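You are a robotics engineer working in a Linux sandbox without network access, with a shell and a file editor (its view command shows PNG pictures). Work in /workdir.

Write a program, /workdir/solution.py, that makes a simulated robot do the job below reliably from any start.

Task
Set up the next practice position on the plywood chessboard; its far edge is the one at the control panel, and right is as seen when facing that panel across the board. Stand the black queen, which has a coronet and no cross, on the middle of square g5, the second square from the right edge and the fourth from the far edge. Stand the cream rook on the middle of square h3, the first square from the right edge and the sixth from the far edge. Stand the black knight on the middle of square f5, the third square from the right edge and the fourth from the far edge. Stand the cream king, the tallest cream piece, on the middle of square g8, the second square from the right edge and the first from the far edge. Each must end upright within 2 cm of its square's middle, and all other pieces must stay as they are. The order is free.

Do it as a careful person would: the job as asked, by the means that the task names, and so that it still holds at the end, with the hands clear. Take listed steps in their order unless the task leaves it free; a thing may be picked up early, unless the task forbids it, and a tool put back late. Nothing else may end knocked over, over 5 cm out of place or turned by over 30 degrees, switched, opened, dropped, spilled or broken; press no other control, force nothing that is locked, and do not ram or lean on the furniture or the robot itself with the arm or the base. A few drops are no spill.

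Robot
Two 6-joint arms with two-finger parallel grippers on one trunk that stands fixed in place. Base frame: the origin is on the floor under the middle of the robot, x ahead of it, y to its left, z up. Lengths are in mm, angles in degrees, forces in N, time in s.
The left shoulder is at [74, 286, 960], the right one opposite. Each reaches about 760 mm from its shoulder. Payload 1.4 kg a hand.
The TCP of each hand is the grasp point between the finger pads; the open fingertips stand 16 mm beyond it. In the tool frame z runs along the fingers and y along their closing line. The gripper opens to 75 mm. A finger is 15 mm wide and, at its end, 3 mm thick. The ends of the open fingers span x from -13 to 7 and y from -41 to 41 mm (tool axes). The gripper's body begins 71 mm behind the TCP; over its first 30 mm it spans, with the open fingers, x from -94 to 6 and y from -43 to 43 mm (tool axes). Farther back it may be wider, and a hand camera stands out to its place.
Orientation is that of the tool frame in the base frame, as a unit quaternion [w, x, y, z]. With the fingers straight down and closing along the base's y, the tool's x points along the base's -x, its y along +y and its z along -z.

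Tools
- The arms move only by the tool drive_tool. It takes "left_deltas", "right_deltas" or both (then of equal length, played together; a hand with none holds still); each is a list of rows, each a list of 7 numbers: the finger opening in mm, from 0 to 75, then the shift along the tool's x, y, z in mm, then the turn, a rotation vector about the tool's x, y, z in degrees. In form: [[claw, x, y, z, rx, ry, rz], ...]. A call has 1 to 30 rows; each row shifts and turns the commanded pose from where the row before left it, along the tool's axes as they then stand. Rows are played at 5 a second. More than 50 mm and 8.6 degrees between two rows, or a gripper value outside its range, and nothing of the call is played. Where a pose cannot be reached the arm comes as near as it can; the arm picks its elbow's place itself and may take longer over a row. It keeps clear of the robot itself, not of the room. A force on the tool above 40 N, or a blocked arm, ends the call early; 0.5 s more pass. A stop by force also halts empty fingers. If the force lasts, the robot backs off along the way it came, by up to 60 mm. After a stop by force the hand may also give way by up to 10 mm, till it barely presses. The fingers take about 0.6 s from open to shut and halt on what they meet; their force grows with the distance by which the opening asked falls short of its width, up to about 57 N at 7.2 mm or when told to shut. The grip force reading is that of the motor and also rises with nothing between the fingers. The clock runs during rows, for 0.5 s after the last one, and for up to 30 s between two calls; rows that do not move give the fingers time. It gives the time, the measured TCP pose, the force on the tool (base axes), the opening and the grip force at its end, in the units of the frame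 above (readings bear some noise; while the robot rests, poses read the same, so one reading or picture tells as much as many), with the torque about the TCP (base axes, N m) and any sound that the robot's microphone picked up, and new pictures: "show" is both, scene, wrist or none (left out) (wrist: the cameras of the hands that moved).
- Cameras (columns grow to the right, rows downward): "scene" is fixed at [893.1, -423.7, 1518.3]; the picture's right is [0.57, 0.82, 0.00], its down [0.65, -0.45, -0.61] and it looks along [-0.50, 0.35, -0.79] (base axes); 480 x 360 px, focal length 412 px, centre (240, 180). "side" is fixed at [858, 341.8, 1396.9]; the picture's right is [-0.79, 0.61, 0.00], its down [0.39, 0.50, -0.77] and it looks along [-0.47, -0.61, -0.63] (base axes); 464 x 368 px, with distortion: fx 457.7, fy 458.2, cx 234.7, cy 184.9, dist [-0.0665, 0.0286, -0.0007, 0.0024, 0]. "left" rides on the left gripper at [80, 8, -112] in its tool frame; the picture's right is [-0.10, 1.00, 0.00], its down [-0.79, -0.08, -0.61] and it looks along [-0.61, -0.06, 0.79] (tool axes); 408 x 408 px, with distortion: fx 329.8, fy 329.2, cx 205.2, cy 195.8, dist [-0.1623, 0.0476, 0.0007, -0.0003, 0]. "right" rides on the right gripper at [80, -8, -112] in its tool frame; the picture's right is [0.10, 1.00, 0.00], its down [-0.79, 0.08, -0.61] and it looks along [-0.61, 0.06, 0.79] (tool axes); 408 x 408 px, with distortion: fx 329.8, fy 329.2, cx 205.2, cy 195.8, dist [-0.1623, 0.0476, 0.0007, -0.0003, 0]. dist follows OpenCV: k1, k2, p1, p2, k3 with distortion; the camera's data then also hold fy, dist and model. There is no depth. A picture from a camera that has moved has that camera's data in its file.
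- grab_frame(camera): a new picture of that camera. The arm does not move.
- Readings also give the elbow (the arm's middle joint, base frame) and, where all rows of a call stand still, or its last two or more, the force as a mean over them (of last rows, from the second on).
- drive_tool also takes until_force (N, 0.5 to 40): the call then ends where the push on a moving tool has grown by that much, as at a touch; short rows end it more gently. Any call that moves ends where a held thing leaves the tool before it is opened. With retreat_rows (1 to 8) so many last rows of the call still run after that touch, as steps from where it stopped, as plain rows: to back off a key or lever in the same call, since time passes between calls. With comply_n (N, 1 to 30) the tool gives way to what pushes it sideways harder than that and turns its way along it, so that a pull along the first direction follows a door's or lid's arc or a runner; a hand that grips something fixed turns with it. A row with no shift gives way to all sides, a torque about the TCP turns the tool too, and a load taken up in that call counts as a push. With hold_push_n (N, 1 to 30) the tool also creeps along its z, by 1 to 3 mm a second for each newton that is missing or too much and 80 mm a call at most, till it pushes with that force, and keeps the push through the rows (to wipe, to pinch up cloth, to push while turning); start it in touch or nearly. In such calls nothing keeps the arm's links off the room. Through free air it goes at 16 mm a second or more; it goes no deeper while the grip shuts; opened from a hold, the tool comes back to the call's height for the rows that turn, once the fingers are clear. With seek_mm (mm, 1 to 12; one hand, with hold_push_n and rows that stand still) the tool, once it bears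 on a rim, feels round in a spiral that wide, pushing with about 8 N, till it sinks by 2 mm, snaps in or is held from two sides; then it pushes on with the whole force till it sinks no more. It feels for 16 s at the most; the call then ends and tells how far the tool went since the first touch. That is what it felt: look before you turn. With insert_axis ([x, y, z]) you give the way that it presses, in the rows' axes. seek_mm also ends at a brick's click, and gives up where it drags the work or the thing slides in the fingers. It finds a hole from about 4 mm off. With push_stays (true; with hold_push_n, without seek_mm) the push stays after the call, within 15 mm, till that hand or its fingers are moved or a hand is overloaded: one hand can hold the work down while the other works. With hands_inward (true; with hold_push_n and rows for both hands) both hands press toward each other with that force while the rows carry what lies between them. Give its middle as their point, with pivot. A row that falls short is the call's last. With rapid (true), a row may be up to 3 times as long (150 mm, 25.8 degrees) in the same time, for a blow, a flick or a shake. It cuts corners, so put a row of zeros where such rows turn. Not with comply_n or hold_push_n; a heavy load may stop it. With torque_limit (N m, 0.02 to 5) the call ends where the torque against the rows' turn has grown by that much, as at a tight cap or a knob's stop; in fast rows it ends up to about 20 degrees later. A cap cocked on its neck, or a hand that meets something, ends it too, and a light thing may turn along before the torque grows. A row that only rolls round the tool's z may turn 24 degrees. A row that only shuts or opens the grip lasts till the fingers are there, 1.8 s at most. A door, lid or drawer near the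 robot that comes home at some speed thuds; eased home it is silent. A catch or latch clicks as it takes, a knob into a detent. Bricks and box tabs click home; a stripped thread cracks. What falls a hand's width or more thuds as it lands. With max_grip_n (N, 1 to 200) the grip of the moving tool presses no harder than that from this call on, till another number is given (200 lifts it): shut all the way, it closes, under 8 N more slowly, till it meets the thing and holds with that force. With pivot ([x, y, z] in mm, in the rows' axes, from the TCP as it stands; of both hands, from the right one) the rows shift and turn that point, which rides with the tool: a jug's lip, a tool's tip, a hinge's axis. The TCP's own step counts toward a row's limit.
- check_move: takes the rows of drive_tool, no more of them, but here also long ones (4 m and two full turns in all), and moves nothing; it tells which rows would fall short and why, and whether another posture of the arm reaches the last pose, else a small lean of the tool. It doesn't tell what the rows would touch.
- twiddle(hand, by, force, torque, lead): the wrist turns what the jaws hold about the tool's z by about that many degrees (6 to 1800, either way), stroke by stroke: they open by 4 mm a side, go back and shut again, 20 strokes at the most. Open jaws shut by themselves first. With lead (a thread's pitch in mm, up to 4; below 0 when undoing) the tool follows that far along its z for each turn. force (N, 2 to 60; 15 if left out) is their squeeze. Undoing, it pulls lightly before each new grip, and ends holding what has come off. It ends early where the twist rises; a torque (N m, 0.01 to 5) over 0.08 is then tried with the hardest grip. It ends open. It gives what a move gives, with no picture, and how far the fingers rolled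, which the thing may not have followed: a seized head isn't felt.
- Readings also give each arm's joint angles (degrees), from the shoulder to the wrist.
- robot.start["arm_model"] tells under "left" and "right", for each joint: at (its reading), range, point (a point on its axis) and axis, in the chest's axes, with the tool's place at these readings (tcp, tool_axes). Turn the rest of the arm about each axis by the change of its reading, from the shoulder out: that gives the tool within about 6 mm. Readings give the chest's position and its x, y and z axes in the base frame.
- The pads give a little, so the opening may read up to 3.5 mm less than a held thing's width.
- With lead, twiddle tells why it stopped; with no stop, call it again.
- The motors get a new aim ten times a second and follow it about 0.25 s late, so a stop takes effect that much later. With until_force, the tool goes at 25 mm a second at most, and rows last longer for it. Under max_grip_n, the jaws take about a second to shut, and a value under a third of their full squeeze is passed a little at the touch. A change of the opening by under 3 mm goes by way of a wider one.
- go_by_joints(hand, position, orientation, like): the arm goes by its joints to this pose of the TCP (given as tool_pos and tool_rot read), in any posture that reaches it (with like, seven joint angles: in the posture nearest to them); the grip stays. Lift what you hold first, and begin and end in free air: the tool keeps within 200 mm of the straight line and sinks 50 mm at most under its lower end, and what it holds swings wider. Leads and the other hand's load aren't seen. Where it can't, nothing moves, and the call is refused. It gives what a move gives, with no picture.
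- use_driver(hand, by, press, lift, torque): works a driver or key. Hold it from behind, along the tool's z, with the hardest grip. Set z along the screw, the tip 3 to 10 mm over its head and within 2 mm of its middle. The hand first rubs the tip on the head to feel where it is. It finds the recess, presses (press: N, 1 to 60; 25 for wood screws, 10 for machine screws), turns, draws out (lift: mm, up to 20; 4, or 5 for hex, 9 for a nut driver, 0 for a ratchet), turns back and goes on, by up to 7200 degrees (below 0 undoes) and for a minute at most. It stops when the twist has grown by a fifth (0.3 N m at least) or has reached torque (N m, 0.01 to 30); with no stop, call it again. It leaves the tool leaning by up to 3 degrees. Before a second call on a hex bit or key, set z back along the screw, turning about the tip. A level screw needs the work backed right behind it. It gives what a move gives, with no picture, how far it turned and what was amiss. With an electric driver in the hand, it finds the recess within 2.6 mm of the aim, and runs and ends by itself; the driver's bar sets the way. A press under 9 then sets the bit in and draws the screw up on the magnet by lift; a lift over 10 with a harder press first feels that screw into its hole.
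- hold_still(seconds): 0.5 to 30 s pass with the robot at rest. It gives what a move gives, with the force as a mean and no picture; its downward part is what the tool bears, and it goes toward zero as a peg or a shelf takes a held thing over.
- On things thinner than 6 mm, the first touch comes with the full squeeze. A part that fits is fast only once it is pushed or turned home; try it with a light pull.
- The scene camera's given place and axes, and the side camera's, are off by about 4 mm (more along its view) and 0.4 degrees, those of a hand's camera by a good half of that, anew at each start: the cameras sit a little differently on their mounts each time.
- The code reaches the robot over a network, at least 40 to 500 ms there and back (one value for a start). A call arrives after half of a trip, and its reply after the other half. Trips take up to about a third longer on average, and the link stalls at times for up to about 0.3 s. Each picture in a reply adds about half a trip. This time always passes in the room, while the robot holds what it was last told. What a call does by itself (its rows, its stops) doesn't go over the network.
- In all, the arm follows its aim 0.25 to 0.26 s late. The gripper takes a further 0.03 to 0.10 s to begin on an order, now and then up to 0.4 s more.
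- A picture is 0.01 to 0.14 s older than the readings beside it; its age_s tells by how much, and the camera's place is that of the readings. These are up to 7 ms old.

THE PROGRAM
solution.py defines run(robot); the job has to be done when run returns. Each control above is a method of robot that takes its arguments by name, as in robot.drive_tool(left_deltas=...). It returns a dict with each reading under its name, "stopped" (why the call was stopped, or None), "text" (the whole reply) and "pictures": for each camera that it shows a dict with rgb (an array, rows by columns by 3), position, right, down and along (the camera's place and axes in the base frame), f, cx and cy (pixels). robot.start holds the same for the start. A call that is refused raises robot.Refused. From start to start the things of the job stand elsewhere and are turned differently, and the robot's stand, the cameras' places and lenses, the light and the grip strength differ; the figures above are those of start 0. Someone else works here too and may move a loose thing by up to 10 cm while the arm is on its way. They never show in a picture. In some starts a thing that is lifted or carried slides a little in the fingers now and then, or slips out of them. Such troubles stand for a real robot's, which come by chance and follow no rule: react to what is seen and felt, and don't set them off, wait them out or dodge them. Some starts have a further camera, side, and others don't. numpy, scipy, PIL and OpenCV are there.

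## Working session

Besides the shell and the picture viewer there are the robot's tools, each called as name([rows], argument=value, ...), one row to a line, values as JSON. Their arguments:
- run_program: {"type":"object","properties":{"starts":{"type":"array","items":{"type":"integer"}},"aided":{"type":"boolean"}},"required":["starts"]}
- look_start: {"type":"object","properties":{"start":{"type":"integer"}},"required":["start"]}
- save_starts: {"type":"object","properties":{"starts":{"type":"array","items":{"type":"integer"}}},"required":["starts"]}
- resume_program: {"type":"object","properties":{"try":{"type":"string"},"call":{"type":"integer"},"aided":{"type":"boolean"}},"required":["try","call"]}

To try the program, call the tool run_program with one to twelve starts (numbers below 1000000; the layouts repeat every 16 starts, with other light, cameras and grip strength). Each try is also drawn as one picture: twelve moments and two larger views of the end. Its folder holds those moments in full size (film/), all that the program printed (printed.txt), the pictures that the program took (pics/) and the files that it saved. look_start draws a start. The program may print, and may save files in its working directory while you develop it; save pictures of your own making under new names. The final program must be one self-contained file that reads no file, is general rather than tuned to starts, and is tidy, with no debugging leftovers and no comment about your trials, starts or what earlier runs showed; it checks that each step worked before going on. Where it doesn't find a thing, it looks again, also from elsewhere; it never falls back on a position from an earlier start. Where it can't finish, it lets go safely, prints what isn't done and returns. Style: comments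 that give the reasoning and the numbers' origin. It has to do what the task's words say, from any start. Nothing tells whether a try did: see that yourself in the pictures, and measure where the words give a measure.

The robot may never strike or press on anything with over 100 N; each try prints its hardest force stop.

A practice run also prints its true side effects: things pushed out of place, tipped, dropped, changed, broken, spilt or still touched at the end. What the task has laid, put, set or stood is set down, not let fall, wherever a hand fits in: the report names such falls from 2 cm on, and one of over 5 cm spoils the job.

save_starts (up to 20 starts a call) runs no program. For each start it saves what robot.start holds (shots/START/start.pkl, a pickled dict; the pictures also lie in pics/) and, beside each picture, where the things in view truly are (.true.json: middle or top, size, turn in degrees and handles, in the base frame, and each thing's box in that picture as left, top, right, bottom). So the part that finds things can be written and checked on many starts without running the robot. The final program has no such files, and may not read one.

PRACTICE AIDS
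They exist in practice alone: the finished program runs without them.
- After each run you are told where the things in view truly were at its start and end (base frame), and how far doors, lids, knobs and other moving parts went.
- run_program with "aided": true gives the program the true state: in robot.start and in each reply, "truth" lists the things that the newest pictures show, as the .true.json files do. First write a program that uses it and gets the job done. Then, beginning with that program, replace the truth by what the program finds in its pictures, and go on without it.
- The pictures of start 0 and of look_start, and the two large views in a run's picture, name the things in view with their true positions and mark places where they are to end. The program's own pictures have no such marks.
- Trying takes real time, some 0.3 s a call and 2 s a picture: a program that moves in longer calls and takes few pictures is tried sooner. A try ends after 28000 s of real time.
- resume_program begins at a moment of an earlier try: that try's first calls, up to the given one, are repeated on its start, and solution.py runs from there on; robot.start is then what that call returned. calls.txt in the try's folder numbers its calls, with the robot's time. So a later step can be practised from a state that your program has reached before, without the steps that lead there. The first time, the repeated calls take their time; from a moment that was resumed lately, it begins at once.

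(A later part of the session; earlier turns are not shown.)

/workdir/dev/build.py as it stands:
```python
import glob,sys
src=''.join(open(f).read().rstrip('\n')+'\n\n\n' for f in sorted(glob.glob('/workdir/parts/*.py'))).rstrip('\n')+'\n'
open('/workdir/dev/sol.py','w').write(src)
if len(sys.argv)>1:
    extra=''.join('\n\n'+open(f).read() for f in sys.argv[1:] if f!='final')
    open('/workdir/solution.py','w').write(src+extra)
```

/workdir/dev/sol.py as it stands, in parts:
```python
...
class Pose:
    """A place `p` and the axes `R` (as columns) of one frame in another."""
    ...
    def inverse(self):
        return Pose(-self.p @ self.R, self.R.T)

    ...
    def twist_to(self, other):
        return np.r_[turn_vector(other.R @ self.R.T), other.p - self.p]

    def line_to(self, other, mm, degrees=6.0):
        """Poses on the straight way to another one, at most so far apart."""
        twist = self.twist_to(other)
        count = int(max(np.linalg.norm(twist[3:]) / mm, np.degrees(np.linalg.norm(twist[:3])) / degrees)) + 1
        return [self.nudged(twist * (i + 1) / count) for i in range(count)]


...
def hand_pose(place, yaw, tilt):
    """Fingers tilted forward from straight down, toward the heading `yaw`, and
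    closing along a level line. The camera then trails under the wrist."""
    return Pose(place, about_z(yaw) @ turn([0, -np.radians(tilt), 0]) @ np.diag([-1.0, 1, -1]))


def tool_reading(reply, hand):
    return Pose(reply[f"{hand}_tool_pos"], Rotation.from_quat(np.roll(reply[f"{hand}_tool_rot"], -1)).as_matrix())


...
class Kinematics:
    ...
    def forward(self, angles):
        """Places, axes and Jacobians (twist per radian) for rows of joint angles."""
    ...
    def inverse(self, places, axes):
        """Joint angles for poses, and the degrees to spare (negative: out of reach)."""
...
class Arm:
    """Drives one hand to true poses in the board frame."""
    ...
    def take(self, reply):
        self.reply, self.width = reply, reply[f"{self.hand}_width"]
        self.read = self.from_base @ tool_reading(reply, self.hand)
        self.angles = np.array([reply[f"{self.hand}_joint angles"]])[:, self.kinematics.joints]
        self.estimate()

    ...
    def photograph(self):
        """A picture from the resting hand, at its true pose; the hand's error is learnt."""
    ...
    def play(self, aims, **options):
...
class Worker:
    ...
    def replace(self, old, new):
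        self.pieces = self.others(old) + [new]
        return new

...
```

```bash
cd /workdir && cat runs/008*/trace.txt | cut -c1-200 | tail -75; cat runs/008*/calls.txt | tail -50 | cut -c1-120
```

```text
   0.0      black queen [-49.5 -58.    0. ] 0 [ 9054.5 10847.4] TRUE [-50. -58.] z0.0 tilt 0 yaw 74.0
   0.0      black knight [-112.7   84.9    0. ] 60 [5791.1 7083.1] TRUE [-112.   85.] z0.0 tilt 0 yaw 58.0
   0.0      cream rook [-161.4 -195.3    0. ] 0 [4125.7 5363.9] TRUE [-162. -195.] z0.0 tilt 0 yaw 111.0
   0.0      cream king [ -29.  -193.2    0. ] 0 [2915.  6110.7] TRUE [ -29. -193.] z0.0 tilt 0 yaw -172.0
   0.0 PLAN black knight [-112.7   84.9    0. ] cost 7.9 tilt 42 h 40.0 yaw 50.0 -> -20.0 open 39 clear 19 15 n 36 lift 15
  57.3   play -> [-131.2   61.8  129.9] aim-read [-0.4  0.4 -5.6] lead [0. 0. 0.] w 38.9 gf 0.1 F [-11.1, -3.9, -2.1]  
   0.0 locate 29 [-0.2  0.1 -0.3] [-0.4 -1.1  1.2]
   0.0 view #11
   0.0 confirm black knight [-112.7   84.9    0. ] shift [1.8 0.6 0. ] [424.4 799.3] [445.2 836.3] TRUE [-112.   85.] z0.0 tilt 0 yaw 58.0
  58.9   play -> [-131.    61.3  124.9] aim-read [-0.9  2.3 -5.2] lead [-0.3  1.5 -4.9] w 38.9 gf 0.1 F [3.4, 1.1, 0.8]  
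  60.5   play -> [-123.5   72.2   83.2] aim-read [ 1.   2.6 -5. ] lead [-0.3  1.5 -4.9] w 38.9 gf 0.0 F [-10.0, -3.7, -0.1]  
   0.0 locate 30 [-0.1  0.  -0. ] [ 0.5 -0.7  0.3]
   0.0 view #12
   0.0 confirm black knight [-112.7   84.9    0. ] shift [0.6 0.  0. ] [ 714.3 1146.7] [ 732.2 1148.9] TRUE [-112.   85.] z0.0 tilt 0 yaw 58.0
  63.1   play -> [-111.3   83.7   40.7] aim-read [-1.5  2.7 -5.7] lead [-0.3  1.5 -4.9] w 38.9 gf 0.2 F [-13.4, -6.7, 0.7]  
   0.0 locate 19 [-0.  0. -0.] [ 0.1 -0.1  0.5]
   0.0 view #13
   0.0 confirm black knight [-112.7   84.9    0. ] shift [0.6 0.  0. ] [552.  898.4] [561.2 901.6] TRUE [-112.   85.] z0.0 tilt 0 yaw 58.0
  64.7   play -> [-111.3   85.9   39.8] aim-read [-2.5  1.2 -6.1] lead [-1.3  2.2 -6.2] w 38.9 gf 0.0 F [1.6, 2.0, 1.7]  
  64.7 at grasp miss=[-1.3 -1.1  0.2]
  67.1   play -> [-110.3   86.5   37.4] aim-read [-3.5  0.5 -3.9] lead [-1.3  2.2 -6.2] w 20.2 gf 25.4 F [-5.3, -1.9, 0.9]  
  67.1 gripped
  68.5   play -> [-112.7   84.9   62.6] aim-read [-0.9  2.3 -0.6] lead [-1.3  2.2  7. ] w 20.2 gf 25.5 F [-10.8, -5.2, -0.4]  
  69.5   play -> [-111.2   86.5   62.8] aim-read [-2.2  0.6 -7.1] lead [-1.1  2.1  0.9] w 20.2 gf 25.2 F [2.4, 0.8, 1.0]  
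  70.5   play -> [-116.4   83.8   43.2] aim-read [1.4 1.4 6.8] lead [-2.2  0.7 -5.4] w 20.2 gf 25.9 F [5.0, 2.6, -0.1]  
  71.5   play -> [-110.2   86.2   65.2] aim-read [-1.2  0.4 -6.2] lead [0.9 1.5 4.1] w 20.2 gf 25.4 F [-9.4, -3.8, 0.1]  
  72.4   play -> [-117.1   83.    40.2] aim-read [ 3.2  1.9 11.1] lead [-1.   0.3 -4. ] w 20.2 gf 25.9 F [13.7, 5.2, -1.2]  
  73.5   play -> [-110.1   87.1   67.7] aim-read [ 0.6 -0.1 -5. ] lead [2.7 1.8 7.8] w 20.2 gf 25.7 F [-2.3, -1.6, 0.6]  
  74.6   play -> [-116.5   83.1   40.7] aim-read [ 4.3  1.5 12.3] lead [ 0.7 -0.1 -2.4] w 20.2 gf 26.0 F [15.6, 6.9, -0.8]  
  75.6   play -> [-104.1   88.    81.4] aim-read [ -3.8  -1.  -17.9] lead [3.8 1.3 9.1] w 20.2 gf 25.4 F [-8.4, -3.3, -0.1]  
   0.0 locate 23 [-0.5  0.8 -0. ] [-6.3 -1.1 -2.8]
   0.0 view #14
   0.0 held black knight [-118.5   83.    27.9] shift [ 0.8 -0.6  1. ] [295.9 705.9] [319.7 687.4] TRUE [-115.   85.] z27.0 tilt 1 yaw 57.0
  78.5   play -> [-153.9   63.7   57.6] aim-read [ 0.7 -0.2  7. ] lead [3.8 1.3 9.1] w 20.2 gf 25.6 F [10.1, 4.4, -0.5]  
   0.0 locate 20 [-0.  -0.2  0.1] [2.4 3.4 1.9]
   0.0 view #15
   0.0 held black knight [-154.6   63.7   22.4] shift [0. 0. 0.] [664.6 711.7] [664.6 711.7] TRUE [-155.   66.] z17.0 tilt 2 yaw 67.0
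  81.2   play -> [-175.4   11.3   56.3] aim-read [-0.4 -0.5  8. ] lead [2.  0.6 9.1] w 20.2 gf 25.6 F [10.4, 3.9, -1.3]  
   0.0 locate 22 [-0.1  0.3  0. ] [ 1.4  1.1 -0.8]
   0.0 view #16
   0.0 held black knight [-176.8    9.4   18.3] shift [ 0.8 -0.5 -1. ] [737.6 775.3] [754.  795.6] TRUE [-175.   12.] z16.0 tilt 2 yaw 67.0
  84.1   play -> [-127.8  -27.3   68.5] aim-read [ 1.1 -0.4 -4.5] lead [ 0.6 -0.1  9.1] w 20.2 gf 25.9 F [-7.9, 0.0, -1.0]  
   0.0 locate 34 [0.  0.2 0. ] [ 0.3  1.3 -0.3]
   0.0 view #17
   0.0 held black knight [-128.1  -29.3   31.2] shift [-0.9  0.5  1. ] [630.4 762. ] [638.6 741.9] TRUE [-128.  -26.] z31.0 tilt 1 yaw 66.0
   0.0 Traceback (most recent call last):
  File "solution.py", line 1330, in run
    try: _run(Spy(robot))
         ~~~~^^^^^^^^^^^^
  File "solution.py", line 1278, in run
    Worker(robot).work()
    ~~~~~~~~~~~~~~~~~~^^
  File "solution.py", line 1269, in work
    self.put(plan, self.carry(plan, self.pick(plan)))
                   ~~~~~~~~~~^^^^^^^^^^^^^^^^^^^^^^^
  File "solution.py", line 1222, in carry
    arm.follow(leg)
    ~~~~~~~~~~^^^^^
  File "solution.py", line 796, in follow
    self.play(self.aim.line_to(aims[0], 40, 8) + aims[1:], **options)
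    ~~~~~~~~~^^^^^^^^^^^^^^^^^^^^^^^^^^^^^^^^^^^^^^^^^^^^^^^^^^^^^^^^
  File "solution.py", line 804, in play
    self.take(self.robot.drive_tool(**{f"{self.hand}_deltas": rows[i:i + 30]}, **options))
              ~~~~~~~~~~~~~~~~~~~~~^^^^^^^^^^^^^^^^^^^^^^^^^^^^^^^^^^^^^^^^^^^^^^^^^^^^^^
  File "solution.py", line 1326, in <lambda>
    def __getattr__(s, n): return lambda **k: s.see(getattr(s.r, n)(**k))
                                                    ~~~~~~~~~~~~~~~^^^^^
           ~~~~~~~~~~~~^^
Refused: row 6 steps farther than a row can; nothing moved

   0.0 cpu 28.771861846
1 8.6 s drive_tool
2 11.8 s drive_tool
3 12.0 s grab_frame
4 13.7 s grab_frame
5 14.3 s grab_frame
6 16.8 s drive_tool
7 17.1 s grab_frame
8 20.6 s drive_tool
9 20.9 s grab_frame
10 23.9 s drive_tool
11 24.2 s grab_frame
12 27.5 s drive_tool
13 27.8 s grab_frame
14 29.9 s drive_tool
15 30.1 s grab_frame
16 32.9 s drive_tool
17 33.2 s grab_frame
18 35.8 s drive_tool
19 36.1 s grab_frame
20 38.5 s drive_tool
21 38.8 s grab_frame
22 57.3 s drive_tool
23 57.5 s grab_frame
24 58.9 s drive_tool
25 60.5 s drive_tool
26 60.8 s grab_frame
27 63.1 s drive_tool
28 63.4 s grab_frame
29 64.7 s drive_tool
30 67.1 s drive_tool
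31 68.5 s drive_tool
32 69.5 s drive_tool
33 70.5 s drive_tool
34 71.5 s drive_tool
35 72.4 s drive_tool
36 73.5 s drive_tool
37 74.6 s drive_tool
38 75.6 s drive_tool
39 75.9 s grab_frame
40 78.5 s drive_tool
41 78.8 s grab_frame
42 81.2 s drive_tool
43 81.5 s grab_frame
44 84.1 s drive_tool
45 84.3 s grab_frame
```

```bash
cd /workdir && cat > dev/exp2.py <<'EOF'
def note(*a,**k): pass
def run(robot):
    np.set_printoptions(precision=2,suppress=True,linewidth=200)
    g=[t for t in robot.start['truth'] if t['name']=='square g five'][0]; B=Pose(np.array(g['top'])+(135,27,0))
    arm=Arm(robot,'right',B); out=[]; K=arm.kinematics
    P=lambda *a: out.append(' '.join(str(x) for x in a))
    pose=tool_reading(robot.start,'left'); shift=np.array([0,280-pose.p[1],0])@pose.R/10
    robot.drive_tool(left_deltas=[[75,*shift.tolist(),0,0,0]]*10)
    ik=lambda pose: K.inverse(pose.p[None],pose.R[None])[0][0]
    def fk(q): p,R,J=K.forward(q[None]); return Pose(p[0],R[0])
    T=hand_pose((-100,65,170),30,52)
    arm.play(arm.aim.line_to(T,25))
    P('q',arm.angles[0],'fk-read',arm.read.twist_to(fk(arm.angles[0]))*np.r_[[57.3]*3,1,1,1])
    def step(d,rows=1,ease=False):
        q=ik(arm.aim); r0=arm.angles[0]
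        s=np.arange(1,rows+1)/rows
        if ease: s=np.sin(s*np.pi/2)
        arm.play([fk(q+d*k) for k in s])
        P(d,rows,int(ease),'moved',arm.angles[0]-r0,'lag',ik(arm.aim)-arm.angles[0])
    d=np.array([2,-3,5,-3,3,3.])
    for k in (1,-1,1,-1): step(k*d,6)
    a=B@arm.aim
    r=robot.go_by_joints(hand='right',position=a.p.tolist(),orientation=np.roll(Rotation.from_matrix(a.R).as_quat(),1).tolist())
    arm.take(r); P('go',r['t'],r['text'][:100].replace('\n',' '),'lag',ik(arm.aim)-arm.angles[0])
    for rows,ease in ((6,0),(3,0),(12,0),(8,1)):
        for k in (1,1,-1,-1): step(k*d,rows,ease)
    for k in [1]*6+[-1]*9: step(k*np.array([.15,-.4,.4,-.4,.4,.4]),3)
    open('trace.txt','w').write('\n'.join(out))
EOF
python3 dev/build.py dev/exp2.py
```

```text
(no output)
```

run_program(starts=[3,0,5], aided=true)

```text
start 3: the program ran to its end; ended at 73 s after 38 calls; force stops 0; side effects: none; picture: runs/011_start3/film.png
truly, at the start (base frame, mm): black queen middle [700.0, -158.0, 829.0], turned 74.0 degrees; square g five top [615.0, -127.0, 791.0], turned 180.0 degrees; white rook middle [588.0, -295.0, 818.0], turned 111.0 degrees; square h three top [561.0, -19.0, 791.0], turned 180.0 degrees; black knight middle [638.0, -15.0, 820.0], turned 58.0 degrees; square f five top [669.0, -127.0, 791.0], turned 180.0 degrees; white king middle [721.0, -293.0, 834.0], turned -172.0 degrees; square g eight top [615.0, -289.0, 791.0], turned 180.0 degrees; ring pull middle [425.0, -298.0, 869.0], turned to -0.0 degrees (shut 0.0, open 80.0); open soda can middle [422.0, -290.0, 810.0], turned -156.0 degrees; scrap of masking tape middle [506.0, -445.0, 797.0], turned 180.0 degrees; board power switch middle [612.0, -430.0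, 972.0], turned to 11.0 degrees (shut -11.0, open 11.0); white pawn middle [616.0, -238.0, 813.0], turned -50.0 degrees; black pawn middle [563.0, 35.0, 813.0], turned -130.0 degrees; white knight middle [561.0, 91.0, 820.0], turned 142.0 degrees; black pawn middle [618.0, -78.0, 813.0], turned 180.0 degrees
truly, at the end (base frame, mm): black queen middle [700.0, -158.0, 829.0], turned 74.0 degrees; square g five top [615.0, -127.0, 791.0], turned 180.0 degrees; white rook middle [588.0, -295.0, 818.0], turned 111.0 degrees; square h three top [561.0, -19.0, 791.0], turned 180.0 degrees; black knight middle [638.0, -15.0, 820.0], turned 58.0 degrees; square f five top [669.0, -127.0, 791.0], turned 180.0 degrees; white king middle [721.0, -293.0, 834.0], turned -172.0 degrees; square g eight top [615.0, -289.0, 791.0], turned 180.0 degrees; white pawn middle [667.0, -74.0, 813.0], turned 20.0 degrees; black pawn middle [618.0, -78.0, 813.0], turned 180.0 degrees; black pawn middle [672.0, 32.0, 813.0], turned -90.0 degrees; white pawn middle [727.0, -26.0, 813.0], turned -110.0 degrees; black pawn middle [723.0, 32.0, 813.0], turned -160.0 degrees; black pawn middle [563.0, 35.0, 813.0], turned -130.0 degrees; black rook middle [714.0, 83.0, 818.0], turned 155.0 degrees; white knight middle [561.0, 91.0, 820.0], turned 142.0 degrees
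truly, parts that move: ring pull turns from 0 (shut) to 80 (open) degrees: -0 at the start, -0 to -0 on the way, -0 at the end; board power switch turns from -11 (shut) to 11 (open) degrees: 11 at the start, 11 to 11 on the way, 11 at the end

start 0: the program ran to its end; ended at 70 s after 38 calls; force stops 0; side effects: none; picture: runs/011_start0/film.png
truly, at the start (base frame, mm): black queen middle [699.0, -145.0, 829.0], turned 60.0 degrees; square g five top [615.0, -127.0, 791.0], turned 180.0 degrees; white rook middle [585.0, -301.0, 818.0], turned -38.0 degrees; square h three top [561.0, -19.0, 791.0], turned 180.0 degrees; black knight middle [638.0, -22.0, 820.0], turned 132.0 degrees; square f five top [669.0, -127.0, 791.0], turned 180.0 degrees; white king middle [720.0, -287.0, 834.0], turned 76.0 degrees; square g eight top [615.0, -289.0, 791.0], turned 180.0 degrees; ring pull middle [425.0, -298.0, 869.0], turned to -0.0 degrees (shut 0.0, open 80.0); open soda can middle [422.0, -290.0, 810.0], turned -156.0 degrees; scrap of masking tape middle [506.0, -445.0, 797.0], turned 180.0 degrees; white knight middle [561.0, 91.0, 820.0], turned 142.0 degrees; black pawn middle [563.0, 35.0, 813.0], turned -130.0 degrees; board power switch middle [612.0, -430.0, 972.0], turned to 11.0 degrees (shut -11.0, open 11.0); white pawn middle [616.0, -238.0, 813.0], turned -50.0 degrees; black pawn middle [618.0, -78.0, 813.0], turned 180.0 degrees
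truly, at the end (base frame, mm): black queen middle [699.0, -145.0, 829.0], turned 60.0 degrees; square g five top [615.0, -127.0, 791.0], turned 180.0 degrees; white rook middle [585.0, -301.0, 818.0], turned -38.0 degrees; square h three top [561.0, -19.0, 791.0], turned 180.0 degrees; black knight middle [638.0, -22.0, 820.0], turned 132.0 degrees; square f five top [669.0, -127.0, 791.0], turned 180.0 degrees; white king middle [720.0, -287.0, 834.0], turned 76.0 degrees; square g eight top [615.0, -289.0, 791.0], turned 180.0 degrees; white pawn middle [667.0, -74.0, 813.0], turned 20.0 degrees; black pawn middle [618.0, -78.0, 813.0], turned 180.0 degrees; black pawn middle [672.0, 32.0, 813.0], turned -90.0 degrees; white pawn middle [727.0, -26.0, 813.0], turned -110.0 degrees; black pawn middle [723.0, 32.0, 813.0], turned -160.0 degrees; black pawn middle [563.0, 35.0, 813.0], turned -130.0 degrees; black rook middle [714.0, 83.0, 818.0], turned 155.0 degrees; white knight middle [561.0, 91.0, 820.0], turned 142.0 degrees
truly, parts that move: ring pull turns from 0 (shut) to 80 (open) degrees: -0 at the start, -0 to -0 on the way, -0 at the end; board power switch turns from -11 (shut) to 11 (open) degrees: 11 at the start, 11 to 11 on the way, 11 at the end

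start 5: the program ran to its end; ended at 72 s after 38 calls; force stops 0; side effects: none; picture: runs/011_start5/film.png
truly, at the start (base frame, mm): black queen middle [732.0, -159.0, 829.0], turned 129.0 degrees; square g five top [615.0, -127.0, 791.0], turned 180.0 degrees; white rook middle [567.0, -300.0, 818.0], turned 178.0 degrees; square h three top [561.0, -19.0, 791.0], turned 180.0 degrees; black knight middle [617.0, -6.0, 820.0], turned -101.0 degrees; square f five top [669.0, -127.0, 791.0], turned 180.0 degrees; white king middle [720.0, -260.0, 834.0], turned 86.0 degrees; square g eight top [615.0, -289.0, 791.0], turned 180.0 degrees; ring pull middle [425.0, -298.0, 869.0], turned to -0.0 degrees (shut 0.0, open 80.0); open soda can middle [422.0, -290.0, 810.0], turned -156.0 degrees; scrap of masking tape middle [506.0, -445.0, 797.0], turned 180.0 degrees; white knight middle [561.0, 91.0, 820.0], turned 142.0 degrees; black pawn middle [563.0, 35.0, 813.0], turned -130.0 degrees; board power switch middle [612.0, -430.0, 972.0], turned to 11.0 degrees (shut -11.0, open 11.0); white pawn middle [616.0, -238.0, 813.0], turned -50.0 degrees; black pawn middle [618.0, -78.0, 813.0], turned 180.0 degrees
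truly, at the end (base frame, mm): black queen middle [732.0, -159.0, 829.0], turned 129.0 degrees; square g five top [615.0, -127.0, 791.0], turned 180.0 degrees; white rook middle [567.0, -300.0, 818.0], turned 178.0 degrees; square h three top [561.0, -19.0, 791.0], turned 180.0 degrees; black knight middle [617.0, -6.0, 820.0], turned -101.0 degrees; square f five top [669.0, -127.0, 791.0], turned 180.0 degrees; white king middle [720.0, -260.0, 834.0], turned 86.0 degrees; square g eight top [615.0, -289.0, 791.0], turned 180.0 degrees; white pawn middle [667.0, -74.0, 813.0], turned 20.0 degrees; black pawn middle [618.0, -78.0, 813.0], turned 180.0 degrees; black pawn middle [672.0, 32.0, 813.0], turned -90.0 degrees; white pawn middle [727.0, -26.0, 813.0], turned -110.0 degrees; black pawn middle [723.0, 32.0, 813.0], turned -160.0 degrees; black pawn middle [563.0, 35.0, 813.0], turned -130.0 degrees; black rook middle [714.0, 83.0, 818.0], turned 155.0 degrees; white knight middle [561.0, 91.0, 820.0], turned 142.0 degrees
truly, parts that move: ring pull turns from 0 (shut) to 80 (open) degrees: -0 at the start, -0 to -0 on the way, -0 at the end; board power switch turns from -11 (shut) to 11 (open) degrees: 11 at the start, 11 to 11 on the way, 11 at the end
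```

```bash
cd /workdir && cat runs/011_start3/trace.txt | cut -c1-150 | sed -e 's/^\[[^]]*\]//' ; echo; for s in 0 5; do sed -e 's/^\[[^]]*\]//' runs/011_start$s/trace.txt | cut -c1-150 | sed -e 's/moved.*lag//' | head -22; done
```

```text
q [22.9 54.  42.8 31.1 84.9 -4. ] fk-read [ 0.01  0.    0.06  0.04 -0.04  0.42]
 6 0 moved [ 2.1 -1.4  4.2 -2.3  2.5  2.5] lag [ 0.1  -1.08  0.3  -0.41  0.15  0.23]
 6 0 moved [-1.6  1.7 -5.3  3.  -2.4 -2.4] lag [-0.3   0.22  0.6  -0.41 -0.45 -0.37]
 6 0 moved [ 1.5 -1.1  4.2 -2.2  2.2  1.9] lag [ 0.2  -1.68  1.4  -1.21  0.35  0.73]
 6 0 moved [-1.6  0.1 -2.9  1.  -2.3 -1.7] lag [-0.2   1.22 -0.7   0.79 -0.35 -0.57]
go 15.8 t: 15.8 left_tool_pos: [272.5, 279.5, 1006.6] left_tool_rot: [-0.003, 0.001, 1.0, -0.001] left_ft_fo lag [-0.2   0.72 -0.4   0.19 -0.35 -0.57]
 6 0 moved [ 1.6 -1.5  4.5 -2.6  2.5  2. ] lag [ 0.2  -0.78  0.1  -0.21  0.15  0.43]
 6 0 moved [ 2.  -2.9  5.2 -3.2  2.8  2.9] lag [ 0.2  -0.88 -0.1  -0.01  0.35  0.53]
 6 0 moved [-1.5  0.6 -3.7  2.  -2.3 -2.1] lag [-0.3   1.52 -1.4   0.99 -0.35 -0.37]
 6 0 moved [-2.1  3.6 -5.5  3.2 -2.8 -2.7] lag [-0.2   0.92 -0.9   0.79 -0.55 -0.67]
 3 0 moved [ 1.6 -0.9  3.7 -1.5  2.1  2.2] lag [ 0.2  -1.18  0.4  -0.71  0.35  0.13]
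 3 0 moved [ 1.9 -2.1  3.2 -2.3  2.6  2.7] lag [ 0.3  -2.08  2.2  -1.41  0.75  0.43]
 3 0 moved [-1.5  0.2 -2.8  1.4 -1.9 -2.2] lag [-0.2   0.72 -0.    0.19 -0.35 -0.37]
 3 0 moved [-2.   3.3 -5.5  3.2 -3.  -2.8] lag [-0.2   0.42  0.5  -0.01 -0.35 -0.57]
 12 0 moved [ 1.6 -1.4  4.7 -2.3  2.4  2.1] lag [ 0.2  -1.18  0.8  -0.71  0.25  0.33]
 12 0 moved [ 1.9 -3.1  5.2 -3.2  2.9  2.7] lag [ 0.3  -1.08  0.6  -0.51  0.35  0.63]
 12 0 moved [-1.3  1.  -3.7  2.  -2.1 -2. ] lag [-0.4   0.92 -0.7   0.49 -0.55 -0.37]
 12 0 moved [-2.3  3.5 -5.7  3.5 -3.3 -2.8] lag [-0.1   0.42 -0.   -0.01 -0.25 -0.57]
 8 1 moved [ 1.6 -1.1  3.8 -2.   2.4  1.8] lag [ 0.3  -1.48  1.2  -1.01  0.35  0.63]
 8 1 moved [ 2.1 -3.5  6.1 -4.   3.2  3.2] lag [ 0.2  -0.98  0.1  -0.01  0.15  0.43]
 8 1 moved [-1.5  0.8 -3.8  1.9 -2.3 -2.2] lag [-0.3   1.22 -1.1   1.09 -0.55 -0.37]
 8 1 moved [-2.   3.5 -5.7  3.6 -3.  -2.9] lag [-0.3   0.72 -0.4   0.49 -0.55 -0.47]
 3 0 moved [ 0.   0.  -0.3  0.3  0.   0. ] lag [-0.15  0.32  0.3  -0.21 -0.15 -0.07]
 3 0 moved [ 0.1  0.2  0.7 -0.6  0.3  0.2] lag [-0.1  -0.28 -0.   -0.01 -0.05  0.13]
 3 0 moved [0.  0.  0.  0.  0.1 0.1] lag [ 0.05 -0.68  0.4  -0.41  0.25  0.43]
 3 0 moved [ 0.2 -0.2  0.8 -0.8  0.5  0.5] lag [-0.   -0.88 -0.   -0.01  0.15  0.33]
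 3 0 moved [ 0.  -0.5  0.6 -0.5  0.1  0.2] lag [ 0.15 -0.78 -0.2   0.09  0.45  0.53]
 3 0 moved [ 0.1 -0.8  1.  -0.7  0.5  0.5] lag [ 0.2  -0.38 -0.8   0.39  0.35  0.43]
 3 0 moved [ 0.  -0.1 -1.1  0.9  0.   0. ] lag [ 0.05  0.12 -0.1  -0.11 -0.05  0.03]
 3 0 moved [-0.1  0.   0.1  0.1 -0.3 -0.1] lag [-0.    0.52 -0.6   0.19 -0.15 -0.27]
 3 0 moved [-0.2  0.1 -0.4  0.1 -0.2 -0.2] lag [ 0.05  0.82 -0.6   0.49 -0.35 -0.47]
 3 0 moved [ 0.   0.6 -1.2  1.1 -0.4 -0.4] lag [-0.1   0.62  0.2  -0.21 -0.35 -0.47]
 3 0 moved [-0.1  0.5 -0.6  0.5 -0.5 -0.5] lag [-0.15  0.52  0.4  -0.31 -0.25 -0.37]
 3 0 moved [-0.1  0.1  0.6 -0.3 -0.4 -0.2] lag [-0.2   0.82 -0.6   0.39 -0.25 -0.57]
 3 0 moved [ 0.   0.8 -1.8  1.3 -0.1 -0.7] lag [-0.35  0.42  0.8  -0.51 -0.55 -0.27]
 3 0 moved [-0.2  0.2  0.7  0.  -0.4 -0.3] lag [-0.3   0.62 -0.3  -0.11 -0.55 -0.37]
 3 0 moved [-0.3  0.  -0.3  0.3 -0.6 -0.5] lag [-0.15  1.02 -0.4  -0.01 -0.35 -0.27]

q [22.9 53.3 43.3 31.6 84.9 -4. ] fk-read [ 0.01  0.04 -0.03  0.1  -0.84 -0.2 ]
 6 0  [ 0.2  -1.06  0.45 -0.29  0.35  0.23]
 6 0  [-0.2   0.64  0.05  0.01 -0.15 -0.17]
 6 0  [ 0.1  -0.86  0.05 -0.09  0.25  0.13]
 6 0  [-0.2   0.94 -0.55  0.51 -0.15 -0.27]
go 15.3 t: 15.3 left_tool_pos: [272.0, 281.2, 1005.0] left_tool_rot: [0.002, 0.0, 1.0, 0.004] left_ft_force: lag [-0.2   1.04 -0.65  0.51 -0.15 -0.27]
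 6 0  [ 0.2  -0.76 -0.25  0.01  0.35  0.23]
 6 0  [ 0.2  -1.56  1.45 -1.39  0.25  0.33]
 6 0  [-0.3   0.94 -0.95  0.31 -0.55 -0.27]
 6 0  [-0.1   0.74 -0.35  0.21 -0.25 -0.17]
 3 0  [ 0.1  -1.06  0.05 -0.09  0.25  0.33]
 3 0  [ 0.1  -1.06  0.55 -0.39  0.05  0.23]
 3 0  [ 0.    0.84 -0.45  0.21 -0.25 -0.47]
 3 0  [-0.1   1.04 -0.95  0.51 -0.25 -0.17]
 12 0  [ 0.1  -1.06  0.45 -0.19  0.15  0.33]
 12 0  [ 0.1  -0.96  0.15 -0.19  0.25  0.23]
 12 0  [-0.2   0.54  0.05 -0.19 -0.35 -0.27]
 12 0  [-0.2   0.44  0.35 -0.19 -0.45 -0.47]
 8 1  [ 0.3  -1.06  0.25 -0.19  0.55  0.33]
 8 1  [ 0.2  -1.36  0.95 -0.99  0.35  0.33]
 8 1  [-0.1   0.64 -0.15  0.01 -0.15 -0.37]
 8 1  [-0.3   0.34  0.35  0.01 -0.65 -0.57]
q [22.8 53.6 43.  31.8 84.9 -4.1] fk-read [ 0.08 -0.01 -0.12  0.23 -0.82  0.57]
 6 0  [ 0.19 -0.79 -0.36  0.15  0.05  0.52]
 6 0  [-0.21  0.91 -0.76  0.45 -0.35 -0.28]
 6 0  [ 0.19 -1.09  0.24 -0.35  0.15  0.42]
 6 0  [-0.31  0.71 -0.36  0.05 -0.65 -0.48]
go 15.7 t: 15.7 left_tool_pos: [272.5, 281.6, 1008.3] left_tool_rot: [-0.003, 0.001, 1.0, -0.001] left_ft_fo lag [-0.31  0.71 -0.16 -0.05 -0.55 -0.28]
 6 0  [ 0.29 -1.09  0.24 -0.35  0.55  0.52]
 6 0  [ 0.29 -1.09  0.64 -0.85  0.55  0.42]
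 6 0  [-0.11  1.11 -1.16  0.65 -0.25 -0.38]
 6 0  [-0.11  0.71 -0.56  0.45 -0.05 -0.38]
 3 0  [ 0.19 -0.99  0.24 -0.35  0.45  0.22]
 3 0  [ 0.19 -0.99  0.34 -0.55  0.35  0.32]
 3 0  [-0.11  1.31 -0.86  0.55 -0.25 -0.48]
 3 0  [-0.21  1.21 -1.16  0.75 -0.15 -0.48]
 12 0  [ 0.29 -0.79 -0.06 -0.25  0.55  0.32]
 12 0  [ 0.09 -0.99  0.24 -0.35  0.25  0.42]
 12 0  [-0.31  0.91 -0.56  0.25 -0.35 -0.38]
 12 0  [-0.21  0.51  0.04 -0.15 -0.35 -0.58]
 8 1  [ 0.29 -1.09  0.44 -0.55  0.35  0.32]
 8 1  [ 0.39 -1.49  1.34 -1.25  0.75  0.52]
 8 1  [-0.31  1.01 -0.76  0.35 -0.45 -0.58]
 8 1  [-0.21  1.11 -0.86  0.45 -0.35 -0.38]
```

```bash
cd /workdir && cat > dev/exp3.py <<'EOF'
def note(*a,**k): pass
def run(robot):
    np.set_printoptions(precision=2,suppress=True,linewidth=200)
    g=[t for t in robot.start['truth'] if t['name']=='square g five'][0]; B=Pose(np.array(g['top'])+(135,27,0))
    arm=Arm(robot,'right',B); out=[]; K=arm.kinematics
    P=lambda *a: out.append(' '.join(str(x) for x in a))
    pose=tool_reading(robot.start,'left'); shift=np.array([0,280-pose.p[1],0])@pose.R/10
    robot.drive_tool(left_deltas=[[75,*shift.tolist(),0,0,0]]*10)
    ik=lambda pose: K.inverse(pose.p[None],pose.R[None])[0][0]
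    def fk(q): p,R,J=K.forward(q[None]); return Pose(p[0],R[0])
    T=hand_pose((-120,0,140),20,35)
    arm.play(arm.aim.line_to(T,25))
    S=np.r_[[57.3]*3,1,1,1]
    arm.photograph(); c0=arm.photograph().pose@arm.mount.inverse(); r0=arm.read; q0=arm.angles[0]
    P(q0, ik(arm.aim))
    def step(d,rows=1):
        q=ik(arm.aim)
        arm.play([fk(q+d*k) for k in np.arange(1,rows+1)/rows])
        r=arm.read
        c=arm.photograph().pose@arm.mount.inverse()
        P(d,'dq',arm.angles[0]-q0,'read',r0.twist_to(r)*S,'true',c0.twist_to(c)*S, 'pic-read', r.twist_to(arm.read)[3:])
    for k in (0,0,0): step(np.zeros(6),2)
    for k in (1,-1)*3: step(k*np.array([0,0,0,0,0,.1]),2)
    for k in (1,-1)*3: step(k*np.array([0,0,0,0,0,1.5]),2)
    open('trace.txt','w').write('\n'.join(out))
EOF
python3 dev/build.py dev/exp3.py
```

```text
(no output)
```

run_program(starts=[3], aided=true)

```text
start 3: the program crashed; ended at 7 s after 2 calls; force stops 0; side effects: none; picture: runs/012_start3/film.png
truly, at the start (base frame, mm): black queen middle [700.0, -158.0, 829.0], turned 74.0 degrees; square g five top [615.0, -127.0, 791.0], turned 180.0 degrees; white rook middle [588.0, -295.0, 818.0], turned 111.0 degrees; square h three top [561.0, -19.0, 791.0], turned 180.0 degrees; black knight middle [638.0, -15.0, 820.0], turned 58.0 degrees; square f five top [669.0, -127.0, 791.0], turned 180.0 degrees; white king middle [721.0, -293.0, 834.0], turned -172.0 degrees; square g eight top [615.0, -289.0, 791.0], turned 180.0 degrees; ring pull middle [425.0, -298.0, 869.0], turned to -0.0 degrees (shut 0.0, open 80.0); open soda can middle [422.0, -290.0, 810.0], turned -156.0 degrees; scrap of masking tape middle [506.0, -445.0, 797.0], turned 180.0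 degrees; board power switch middle [612.0, -430.0, 972.0], turned to 11.0 degrees (shut -11.0, open 11.0); white pawn middle [616.0, -238.0, 813.0], turned -50.0 degrees; black pawn middle [563.0, 35.0, 813.0], turned -130.0 degrees; white knight middle [561.0, 91.0, 820.0], turned 142.0 degrees; black pawn middle [618.0, -78.0, 813.0], turned 180.0 degrees
truly, at the end (base frame, mm): black queen middle [700.0, -158.0, 829.0], turned 74.0 degrees; square g five top [615.0, -127.0, 791.0], turned 180.0 degrees; white rook middle [588.0, -295.0, 818.0], turned 111.0 degrees; square h three top [561.0, -19.0, 791.0], turned 180.0 degrees; black knight middle [638.0, -15.0, 820.0], turned 58.0 degrees; square f five top [669.0, -127.0, 791.0], turned 180.0 degrees; white king middle [721.0, -293.0, 834.0], turned -172.0 degrees; square g eight top [615.0, -289.0, 791.0], turned 180.0 degrees; black pawn middle [618.0, -78.0, 813.0], turned 180.0 degrees; white pawn middle [667.0, -74.0, 813.0], turned 20.0 degrees; white pawn middle [616.0, -238.0, 813.0], turned -50.0 degrees; white pawn middle [670.0, -233.0, 813.0], turned -170.0 degrees; white pawn middle [727.0, -26.0, 813.0], turned -110.0 degrees; black pawn middle [563.0, 35.0, 813.0], turned -130.0 degrees; black pawn middle [672.0, 32.0, 813.0], turned -90.0 degrees; black bishop middle [788.0, -132.0, 824.0], turned -80.0 degrees
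truly, parts that move: ring pull turns from 0 (shut) to 80 (open) degrees: -0 at the start, -0 to -0 on the way, -0 at the end; board power switch turns from -11 (shut) to 11 (open) degrees: 11 at the start, 11 to 11 on the way, 11 at the end
Traceback (most recent call last):
  File "solution.py", line 1294, in run
    arm.play(arm.aim.line_to(T,25))
    ~~~~~~~~^^^^^^^^^^^^^^^^^^^^^^^
  File "solution.py", line 808, in play
    raise Trouble(f"the move was cut short: {self.reply['stopped'] or 'out of reach'}")
<run_path>.Trouble: the move was cut short: out of reach
```

```bash
cd /workdir && sed -e 's/^\[[^]]*\] dq//' runs/012_start3/trace.txt | cut -c1-200
```

```text
sed: can't read runs/012_start3/trace.txt: No such file or directory
```

```bash
cd /workdir && sed -i 's/hand_pose((-120,0,140),20,35)/hand_pose((-140,0,135),20,44)/' dev/exp3.py && python3 dev/build.py dev/exp3.py
```

```text
(no output)
```

run_program(starts=[3], aided=true)

```text
start 3: the program ran to its end; ended at 36 s after 34 calls; force stops 0; side effects: none; picture: runs/013_start3/film.png
truly, at the start (base frame, mm): black queen middle [700.0, -158.0, 829.0], turned 74.0 degrees; square g five top [615.0, -127.0, 791.0], turned 180.0 degrees; white rook middle [588.0, -295.0, 818.0], turned 111.0 degrees; square h three top [561.0, -19.0, 791.0], turned 180.0 degrees; black knight middle [638.0, -15.0, 820.0], turned 58.0 degrees; square f five top [669.0, -127.0, 791.0], turned 180.0 degrees; white king middle [721.0, -293.0, 834.0], turned -172.0 degrees; square g eight top [615.0, -289.0, 791.0], turned 180.0 degrees; ring pull middle [425.0, -298.0, 869.0], turned to -0.0 degrees (shut 0.0, open 80.0); open soda can middle [422.0, -290.0, 810.0], turned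 -156.0 degrees; scrap of masking tape middle [506.0, -445.0, 797.0], turned 180.0 degrees; board power switch middle [612.0, -430.0, 972.0], turned to 11.0 degrees (shut -11.0, open 11.0); white pawn middle [616.0, -238.0, 813.0], turned -50.0 degrees; black pawn middle [563.0, 35.0, 813.0], turned -130.0 degrees; white knight middle [561.0, 91.0, 820.0], turned 142.0 degrees; black pawn middle [618.0, -78.0, 813.0], turned 180.0 degrees
truly, at the end (base frame, mm): black queen middle [700.0, -158.0, 829.0], turned 74.0 degrees; square g five top [615.0, -127.0, 791.0], turned 180.0 degrees; white rook middle [588.0, -295.0, 818.0], turned 111.0 degrees; square h three top [561.0, -19.0, 791.0], turned 180.0 degrees; black knight middle [638.0, -15.0, 820.0], turned 58.0 degrees; square f five top [669.0, -127.0, 791.0], turned 180.0 degrees; white king middle [721.0, -293.0, 834.0], turned -172.0 degrees; square g eight top [615.0, -289.0, 791.0], turned 180.0 degrees; black pawn middle [618.0, -78.0, 813.0], turned 180.0 degrees; white pawn middle [667.0, -74.0, 813.0], turned 20.0 degrees; white pawn middle [616.0, -238.0, 813.0], turned -50.0 degrees; white pawn middle [727.0, -26.0, 813.0], turned -110.0 degrees; white pawn middle [670.0, -233.0, 813.0], turned -170.0 degrees; black pawn middle [563.0, 35.0, 813.0], turned -130.0 degrees; black pawn middle [672.0, 32.0, 813.0], turned -90.0 degrees; black bishop middle [788.0, -132.0, 824.0], turned -80.0 degrees
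truly, parts that move: ring pull turns from 0 (shut) to 80 (open) degrees: -0 at the start, -0 to -0 on the way, -0 at the end; board power switch turns from -11 (shut) to 11 (open) degrees: 11 at the start, 11 to 11 on the way, 11 at the end
```

```bash
cd /workdir && sed -e 's/^\[[^]]*\] dq//' runs/013_start3/trace.txt | cut -c1-200
```

```text
[19.7 42.2 66.5 27.4 90.2  0.1] [20.   42.69 66.7  26.61 89.98 -0.01]
 [ 0.1  0.  -0.1  0.   0.1  0.1] read [ 0.01  0.01 -0.03 -0.    0.21 -0.31] true [ 0.02 -0.01  0.01  0.04  0.13 -0.01] pic-read [-0.   -0.08  0.34]
 [ 0.1  0.  -0.1  0.   0.1  0.1] read [ 0.01  0.01 -0.03 -0.    0.31 -0.31] true [ 0.02 -0.01  0.03  0.12  0.25  0.03] pic-read [ 0.09 -0.05  0.36]
 [ 0.1  0.1 -0.1  0.   0.1  0.1] read [ 0.01  0.01 -0.03  0.1   0.41 -0.31] true [ 0.02 -0.02  0.04  0.11  0.39  0.08] pic-read [-0.01 -0.04  0.38]
 [ 0.1  0.1 -0.1  0.   0.1  0.1] read [ 0.01  0.01 -0.03  0.1   0.41 -0.21] true [ 0.03 -0.02  0.05  0.16  0.49  0.07] pic-read [ 0.08 -0.02  0.3 ]
 [ 0.2  0.1 -0.1 -0.1  0.1  0.1] read [ 0.01  0.01 -0.03  0.4   1.41  0.09] true [ 0.06 -0.09  0.13  0.4   1.15  0.22] pic-read [-0.13 -0.2   0.18]
 [ 0.2  0.1 -0.2 -0.1  0.1  0.1] read [-0.03  0.    0.07  0.4   1.31  0.19] true [ 0.03 -0.07  0.13  0.37  1.34  0.17] pic-read [-0.14 -0.08 -0.02]
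 [ 0.2  0.1 -0.2 -0.1  0.1  0.1] read [-0.03  0.    0.07  0.4   1.41 -0.01] true [ 0.02 -0.04  0.14  0.33  1.42  0.1 ] pic-read [-0.25 -0.07  0.16]
 [ 0.2  0.1 -0.1 -0.1  0.1  0.1] read [-0.03  0.    0.07  0.3   1.51 -0.11] true [ 0.02 -0.05  0.13  0.2   1.53 -0.06] pic-read [-0.16 -0.15  0.13]
 [ 0.2  0.1 -0.1 -0.1  0.1  0.1] read [-0.03  0.    0.07  0.3   1.51 -0.21] true [ 0.03 -0.06  0.14  0.13  1.57 -0.19] pic-read [-0.17 -0.14  0.1 ]
 [ 0.2  0.1 -0.1 -0.2 -0.1  1.1] read [ 0.83  0.19 -0.57 -0.1   2.91 -0.51] true [ 0.79  0.1  -0.42 -0.31  3.56 -0.14] pic-read [-0.11 -0.04  0.42]
 [ 0.2  0.1  0.  -0.7 -0.1  0. ] read [ 0.27 -0.47  0.16  1.7   2.71 -0.01] true [ 0.35 -0.47  0.38  1.28  3.39  0.02] pic-read [-0.17 -0.13  0.23]
 [ 0.3  0.1  0.  -0.6  0.   1. ] read [ 0.78 -0.08 -0.36  0.8   3.91 -0.61] true [ 0.84 -0.21 -0.28  0.79  4.24 -0.21] pic-read [ 0.   -0.14  0.46]
 [ 0.3  0.1  0.  -0.6  0.   0.2] read [ 0.25 -0.36  0.17  1.1   3.41 -0.31] true [ 0.39 -0.33  0.25  0.91  3.87 -0.24] pic-read [-0.2  -0.07  0.33]
 [ 0.3  0.1  0.  -0.7 -0.1  1. ] read [ 0.83 -0.33 -0.35  1.2   4.21  0.09] true [ 0.86 -0.28 -0.22  1.07  4.49  0.06] pic-read [-0.   -0.12  0.18]
 [ 0.2  0.2  0.  -0.7 -0.1  0.1] read [ 0.25 -0.36  0.17  1.8   2.51 -0.41] true [ 0.4  -0.46  0.34  1.15  4.06 -0.2 ] pic-read [-0.33  0.45  0.37]
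```

```bash
cd /workdir && python3 - <<'EOF'
s=open('dev/exp3.py').read()
s=s.replace('hand_pose((-140,0,135),20,44)','hand_pose((-112,0,135),20,44)')
i=s.index('    for k in (0,0,0)'); j=s.index("    open('trace")
s=s[:i]+'''    for rows in (1,3,8):
        for k in (1,-1)*3: step(k*np.array([.6,0,0,0,0,0]),rows)
'''+s[j:]
open('dev/exp3.py','w').write(s)
EOF
python3 dev/build.py dev/exp3.py
```

```text
(no output)
```

run_program(starts=[3], aided=true)

```text
start 3: the program ran to its end; ended at 49 s after 40 calls; force stops 0; side effects: none; picture: runs/014_start3/film.png
truly, at the start (base frame, mm): black queen middle [700.0, -158.0, 829.0], turned 74.0 degrees; square g five top [615.0, -127.0, 791.0], turned 180.0 degrees; white rook middle [588.0, -295.0, 818.0], turned 111.0 degrees; square h three top [561.0, -19.0, 791.0], turned 180.0 degrees; black knight middle [638.0, -15.0, 820.0], turned 58.0 degrees; square f five top [669.0, -127.0, 791.0], turned 180.0 degrees; white king middle [721.0, -293.0, 834.0], turned -172.0 degrees; square g eight top [615.0, -289.0, 791.0], turned 180.0 degrees; ring pull middle [425.0, -298.0, 869.0], turned to -0.0 degrees (shut 0.0, open 80.0); open soda can middle [422.0, -290.0, 810.0], turned -156.0 degrees; scrap of masking tape middle [506.0, -445.0, 797.0], turned 180.0 degrees; board power switch middle [612.0, -430.0, 972.0], turned to 11.0 degrees (shut -11.0, open 11.0); white pawn middle [616.0, -238.0, 813.0], turned -50.0 degrees; black pawn middle [563.0, 35.0, 813.0], turned -130.0 degrees; white knight middle [561.0, 91.0, 820.0], turned 142.0 degrees; black pawn middle [618.0, -78.0, 813.0], turned 180.0 degrees
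truly, at the end (base frame, mm): black queen middle [700.0, -158.0, 829.0], turned 74.0 degrees; square g five top [615.0, -127.0, 791.0], turned 180.0 degrees; white rook middle [588.0, -295.0, 818.0], turned 111.0 degrees; square h three top [561.0, -19.0, 791.0], turned 180.0 degrees; black knight middle [638.0, -15.0, 820.0], turned 58.0 degrees; square f five top [669.0, -127.0, 791.0], turned 180.0 degrees; white king middle [721.0, -293.0, 834.0], turned -172.0 degrees; square g eight top [615.0, -289.0, 791.0], turned 180.0 degrees; black pawn middle [618.0, -78.0, 813.0], turned 180.0 degrees; white pawn middle [667.0, -74.0, 813.0], turned 20.0 degrees; white pawn middle [727.0, -26.0, 813.0], turned -110.0 degrees; white pawn middle [670.0, -233.0, 813.0], turned -170.0 degrees; black pawn middle [672.0, 32.0, 813.0], turned -90.0 degrees; white pawn middle [616.0, -238.0, 813.0], turned -50.0 degrees; black bishop middle [788.0, -132.0, 824.0], turned -80.0 degrees; black pawn middle [563.0, 35.0, 813.0], turned -130.0 degrees
truly, parts that move: ring pull turns from 0 (shut) to 80 (open) degrees: -0 at the start, -0 to -0 on the way, -0 at the end; board power switch turns from -11 (shut) to 11 (open) degrees: 11 at the start, 11 to 11 on the way, 11 at the end
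```

```bash
cd /workdir && sed -e 's/^\[[^]]*\] dq//' runs/014_start3/trace.txt | cut -c1-200
```

```text
[18.9 50.1 52.6 33.3 89.4 -0.5] [18.96 50.66 52.64 32.69 89.26 -0.76]
 [ 0.5  0.  -0.1 -0.2  0.   0. ] read [ 0.02 -0.09  0.37 -1.18  5.27 -0.01] true [ 0.12 -0.19  0.51 -0.89  4.88  0.33] pic-read [ 0.08 -0.02  0.48]
 [ 0.2  0.  -0.1 -0.1 -0.1 -0.1] read [-0.06 -0.21  0.32 -0.28  2.17 -0.01] true [ 0.03 -0.14  0.64 -1.07  4.89  0.35] pic-read [-0.13  0.16  0.24]
 [ 0.5  0.2 -0.2 -0.6 -0.1 -0.1] read [ 0.12 -0.55  0.61  0.52  5.87  0.79] true [ 0.18 -0.56  0.69  0.82  5.53  0.54] pic-read [ 0.09 -0.04  0.11]
 [ 0.2  0.2  0.  -0.7  0.  -0.2] read [ 0.01 -0.42  0.2   1.22  2.87 -0.21] true [ 0.13 -0.48  0.72  0.53  5.43 -0.5 ] pic-read [-0.18 -0.17 -0.12]
 [ 0.5  0.2  0.  -0.7  0.  -0.1] read [-0.   -0.46  0.58  0.22  5.97 -0.81] true [ 0.12 -0.45  0.74  0.36  5.56 -0.77] pic-read [-0.28  0.19  0.46]
 [ 0.3  0.2  0.  -0.7  0.  -0.2] read [-0.05 -0.32  0.32  0.52  3.77 -1.11] true [ 0.1  -0.4   0.75  0.31  5.6  -0.82] pic-read [ 0.12 -0.1   0.7 ]
 [ 0.5  0.2  0.2 -0.6  0.  -0.3] read [-0.15 -0.12  0.79 -0.98  5.67 -2.71] true [-0.05 -0.14  0.82 -0.71  5.3  -2.94] pic-read [-0.27  0.19  0.11]
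 [ 0.2  0.2  0.6 -0.5  0.  -0.3] read [-0.19  0.28  0.42 -1.28  2.17 -4.91] true [-0.15  0.18  0.86 -1.91  4.82 -4.59] pic-read [0.01 0.3  0.44]
 [ 0.5  0.2  0.4 -0.5  0.  -0.2] read [-0.17 -0.02  0.8  -1.78  5.57 -3.51] true [-0.14  0.01  0.83 -1.37  5.26 -3.51] pic-read [ 0.08 -0.02  0.1 ]
 [ 0.2  0.4 -0.4 -0.4 -0.1 -0.3] read [-0.   -0.46  0.58  1.72  3.47 -0.11] true [ 0.09 -0.54  0.85  0.96  5.97  0.27] pic-read [-0.11 -0.29  0.43]
 [ 0.6  0.4 -0.6 -0.3  0.1 -0.2] read [-0.04 -0.47  0.68  0.62  6.47  0.49] true [ 0.07 -0.54  0.86  0.89  6.22  0.2 ] pic-read [0.31 0.16 0.  ]
 [ 0.2  0.4 -0.5 -0.3 -0.1 -0.3] read [-0.02 -0.36  0.59  1.42  2.97 -0.61] true [ 0.04 -0.42  0.86  0.5   6.01 -0.27] pic-read [-0.26  0.11  0.41]
 [ 0.5  0.4 -0.4 -0.2  0.  -0.2] read [-0.15 -0.12  0.79 -0.28  5.87 -2.21] true [-0.08 -0.14  0.86 -0.36  5.83 -2.09] pic-read [-0.04 -0.21  0.43]
 [ 0.2  0.4 -0.1 -0.3 -0.1 -0.3] read [-0.17  0.14  0.43  0.02  2.47 -3.71] true [-0.15  0.06  0.81 -0.77  5.33 -3.45] pic-read [ 0.16 -0.42  1.13]
 [ 0.5  0.5  0.4 -0.8  0.  -0.2] read [-0.19  0.13  0.79 -0.78  5.67 -6.11] true [-0.14  0.11  0.83 -0.92  5.26 -6.56] pic-read [-0.44 -0.23  0.18]
 [ 0.2  0.4  0.  -0.5  0.  -0.3] read [-0.15  0.03  0.43  0.32  2.87 -3.71] true [-0.1  -0.03  0.82 -0.43  5.44 -3.76] pic-read [ 0.12 -0.16  0.24]
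 [ 0.5  0.5 -0.1 -0.4  0.  -0.2] read [-0.17 -0.02  0.8  -0.58  6.07 -3.61] true [-0.12 -0.03  0.82 -0.45  5.58 -3.8 ] pic-read [ 0.03 -0.25  0.12]
 [ 0.2  0.4  0.1 -0.5  0.  -0.3] read [-0.17  0.14  0.43 -0.08  2.77 -4.71] true [-0.16  0.07  0.83 -0.78  5.44 -4.76] pic-read [-0.12 -0.22  0.27]
```

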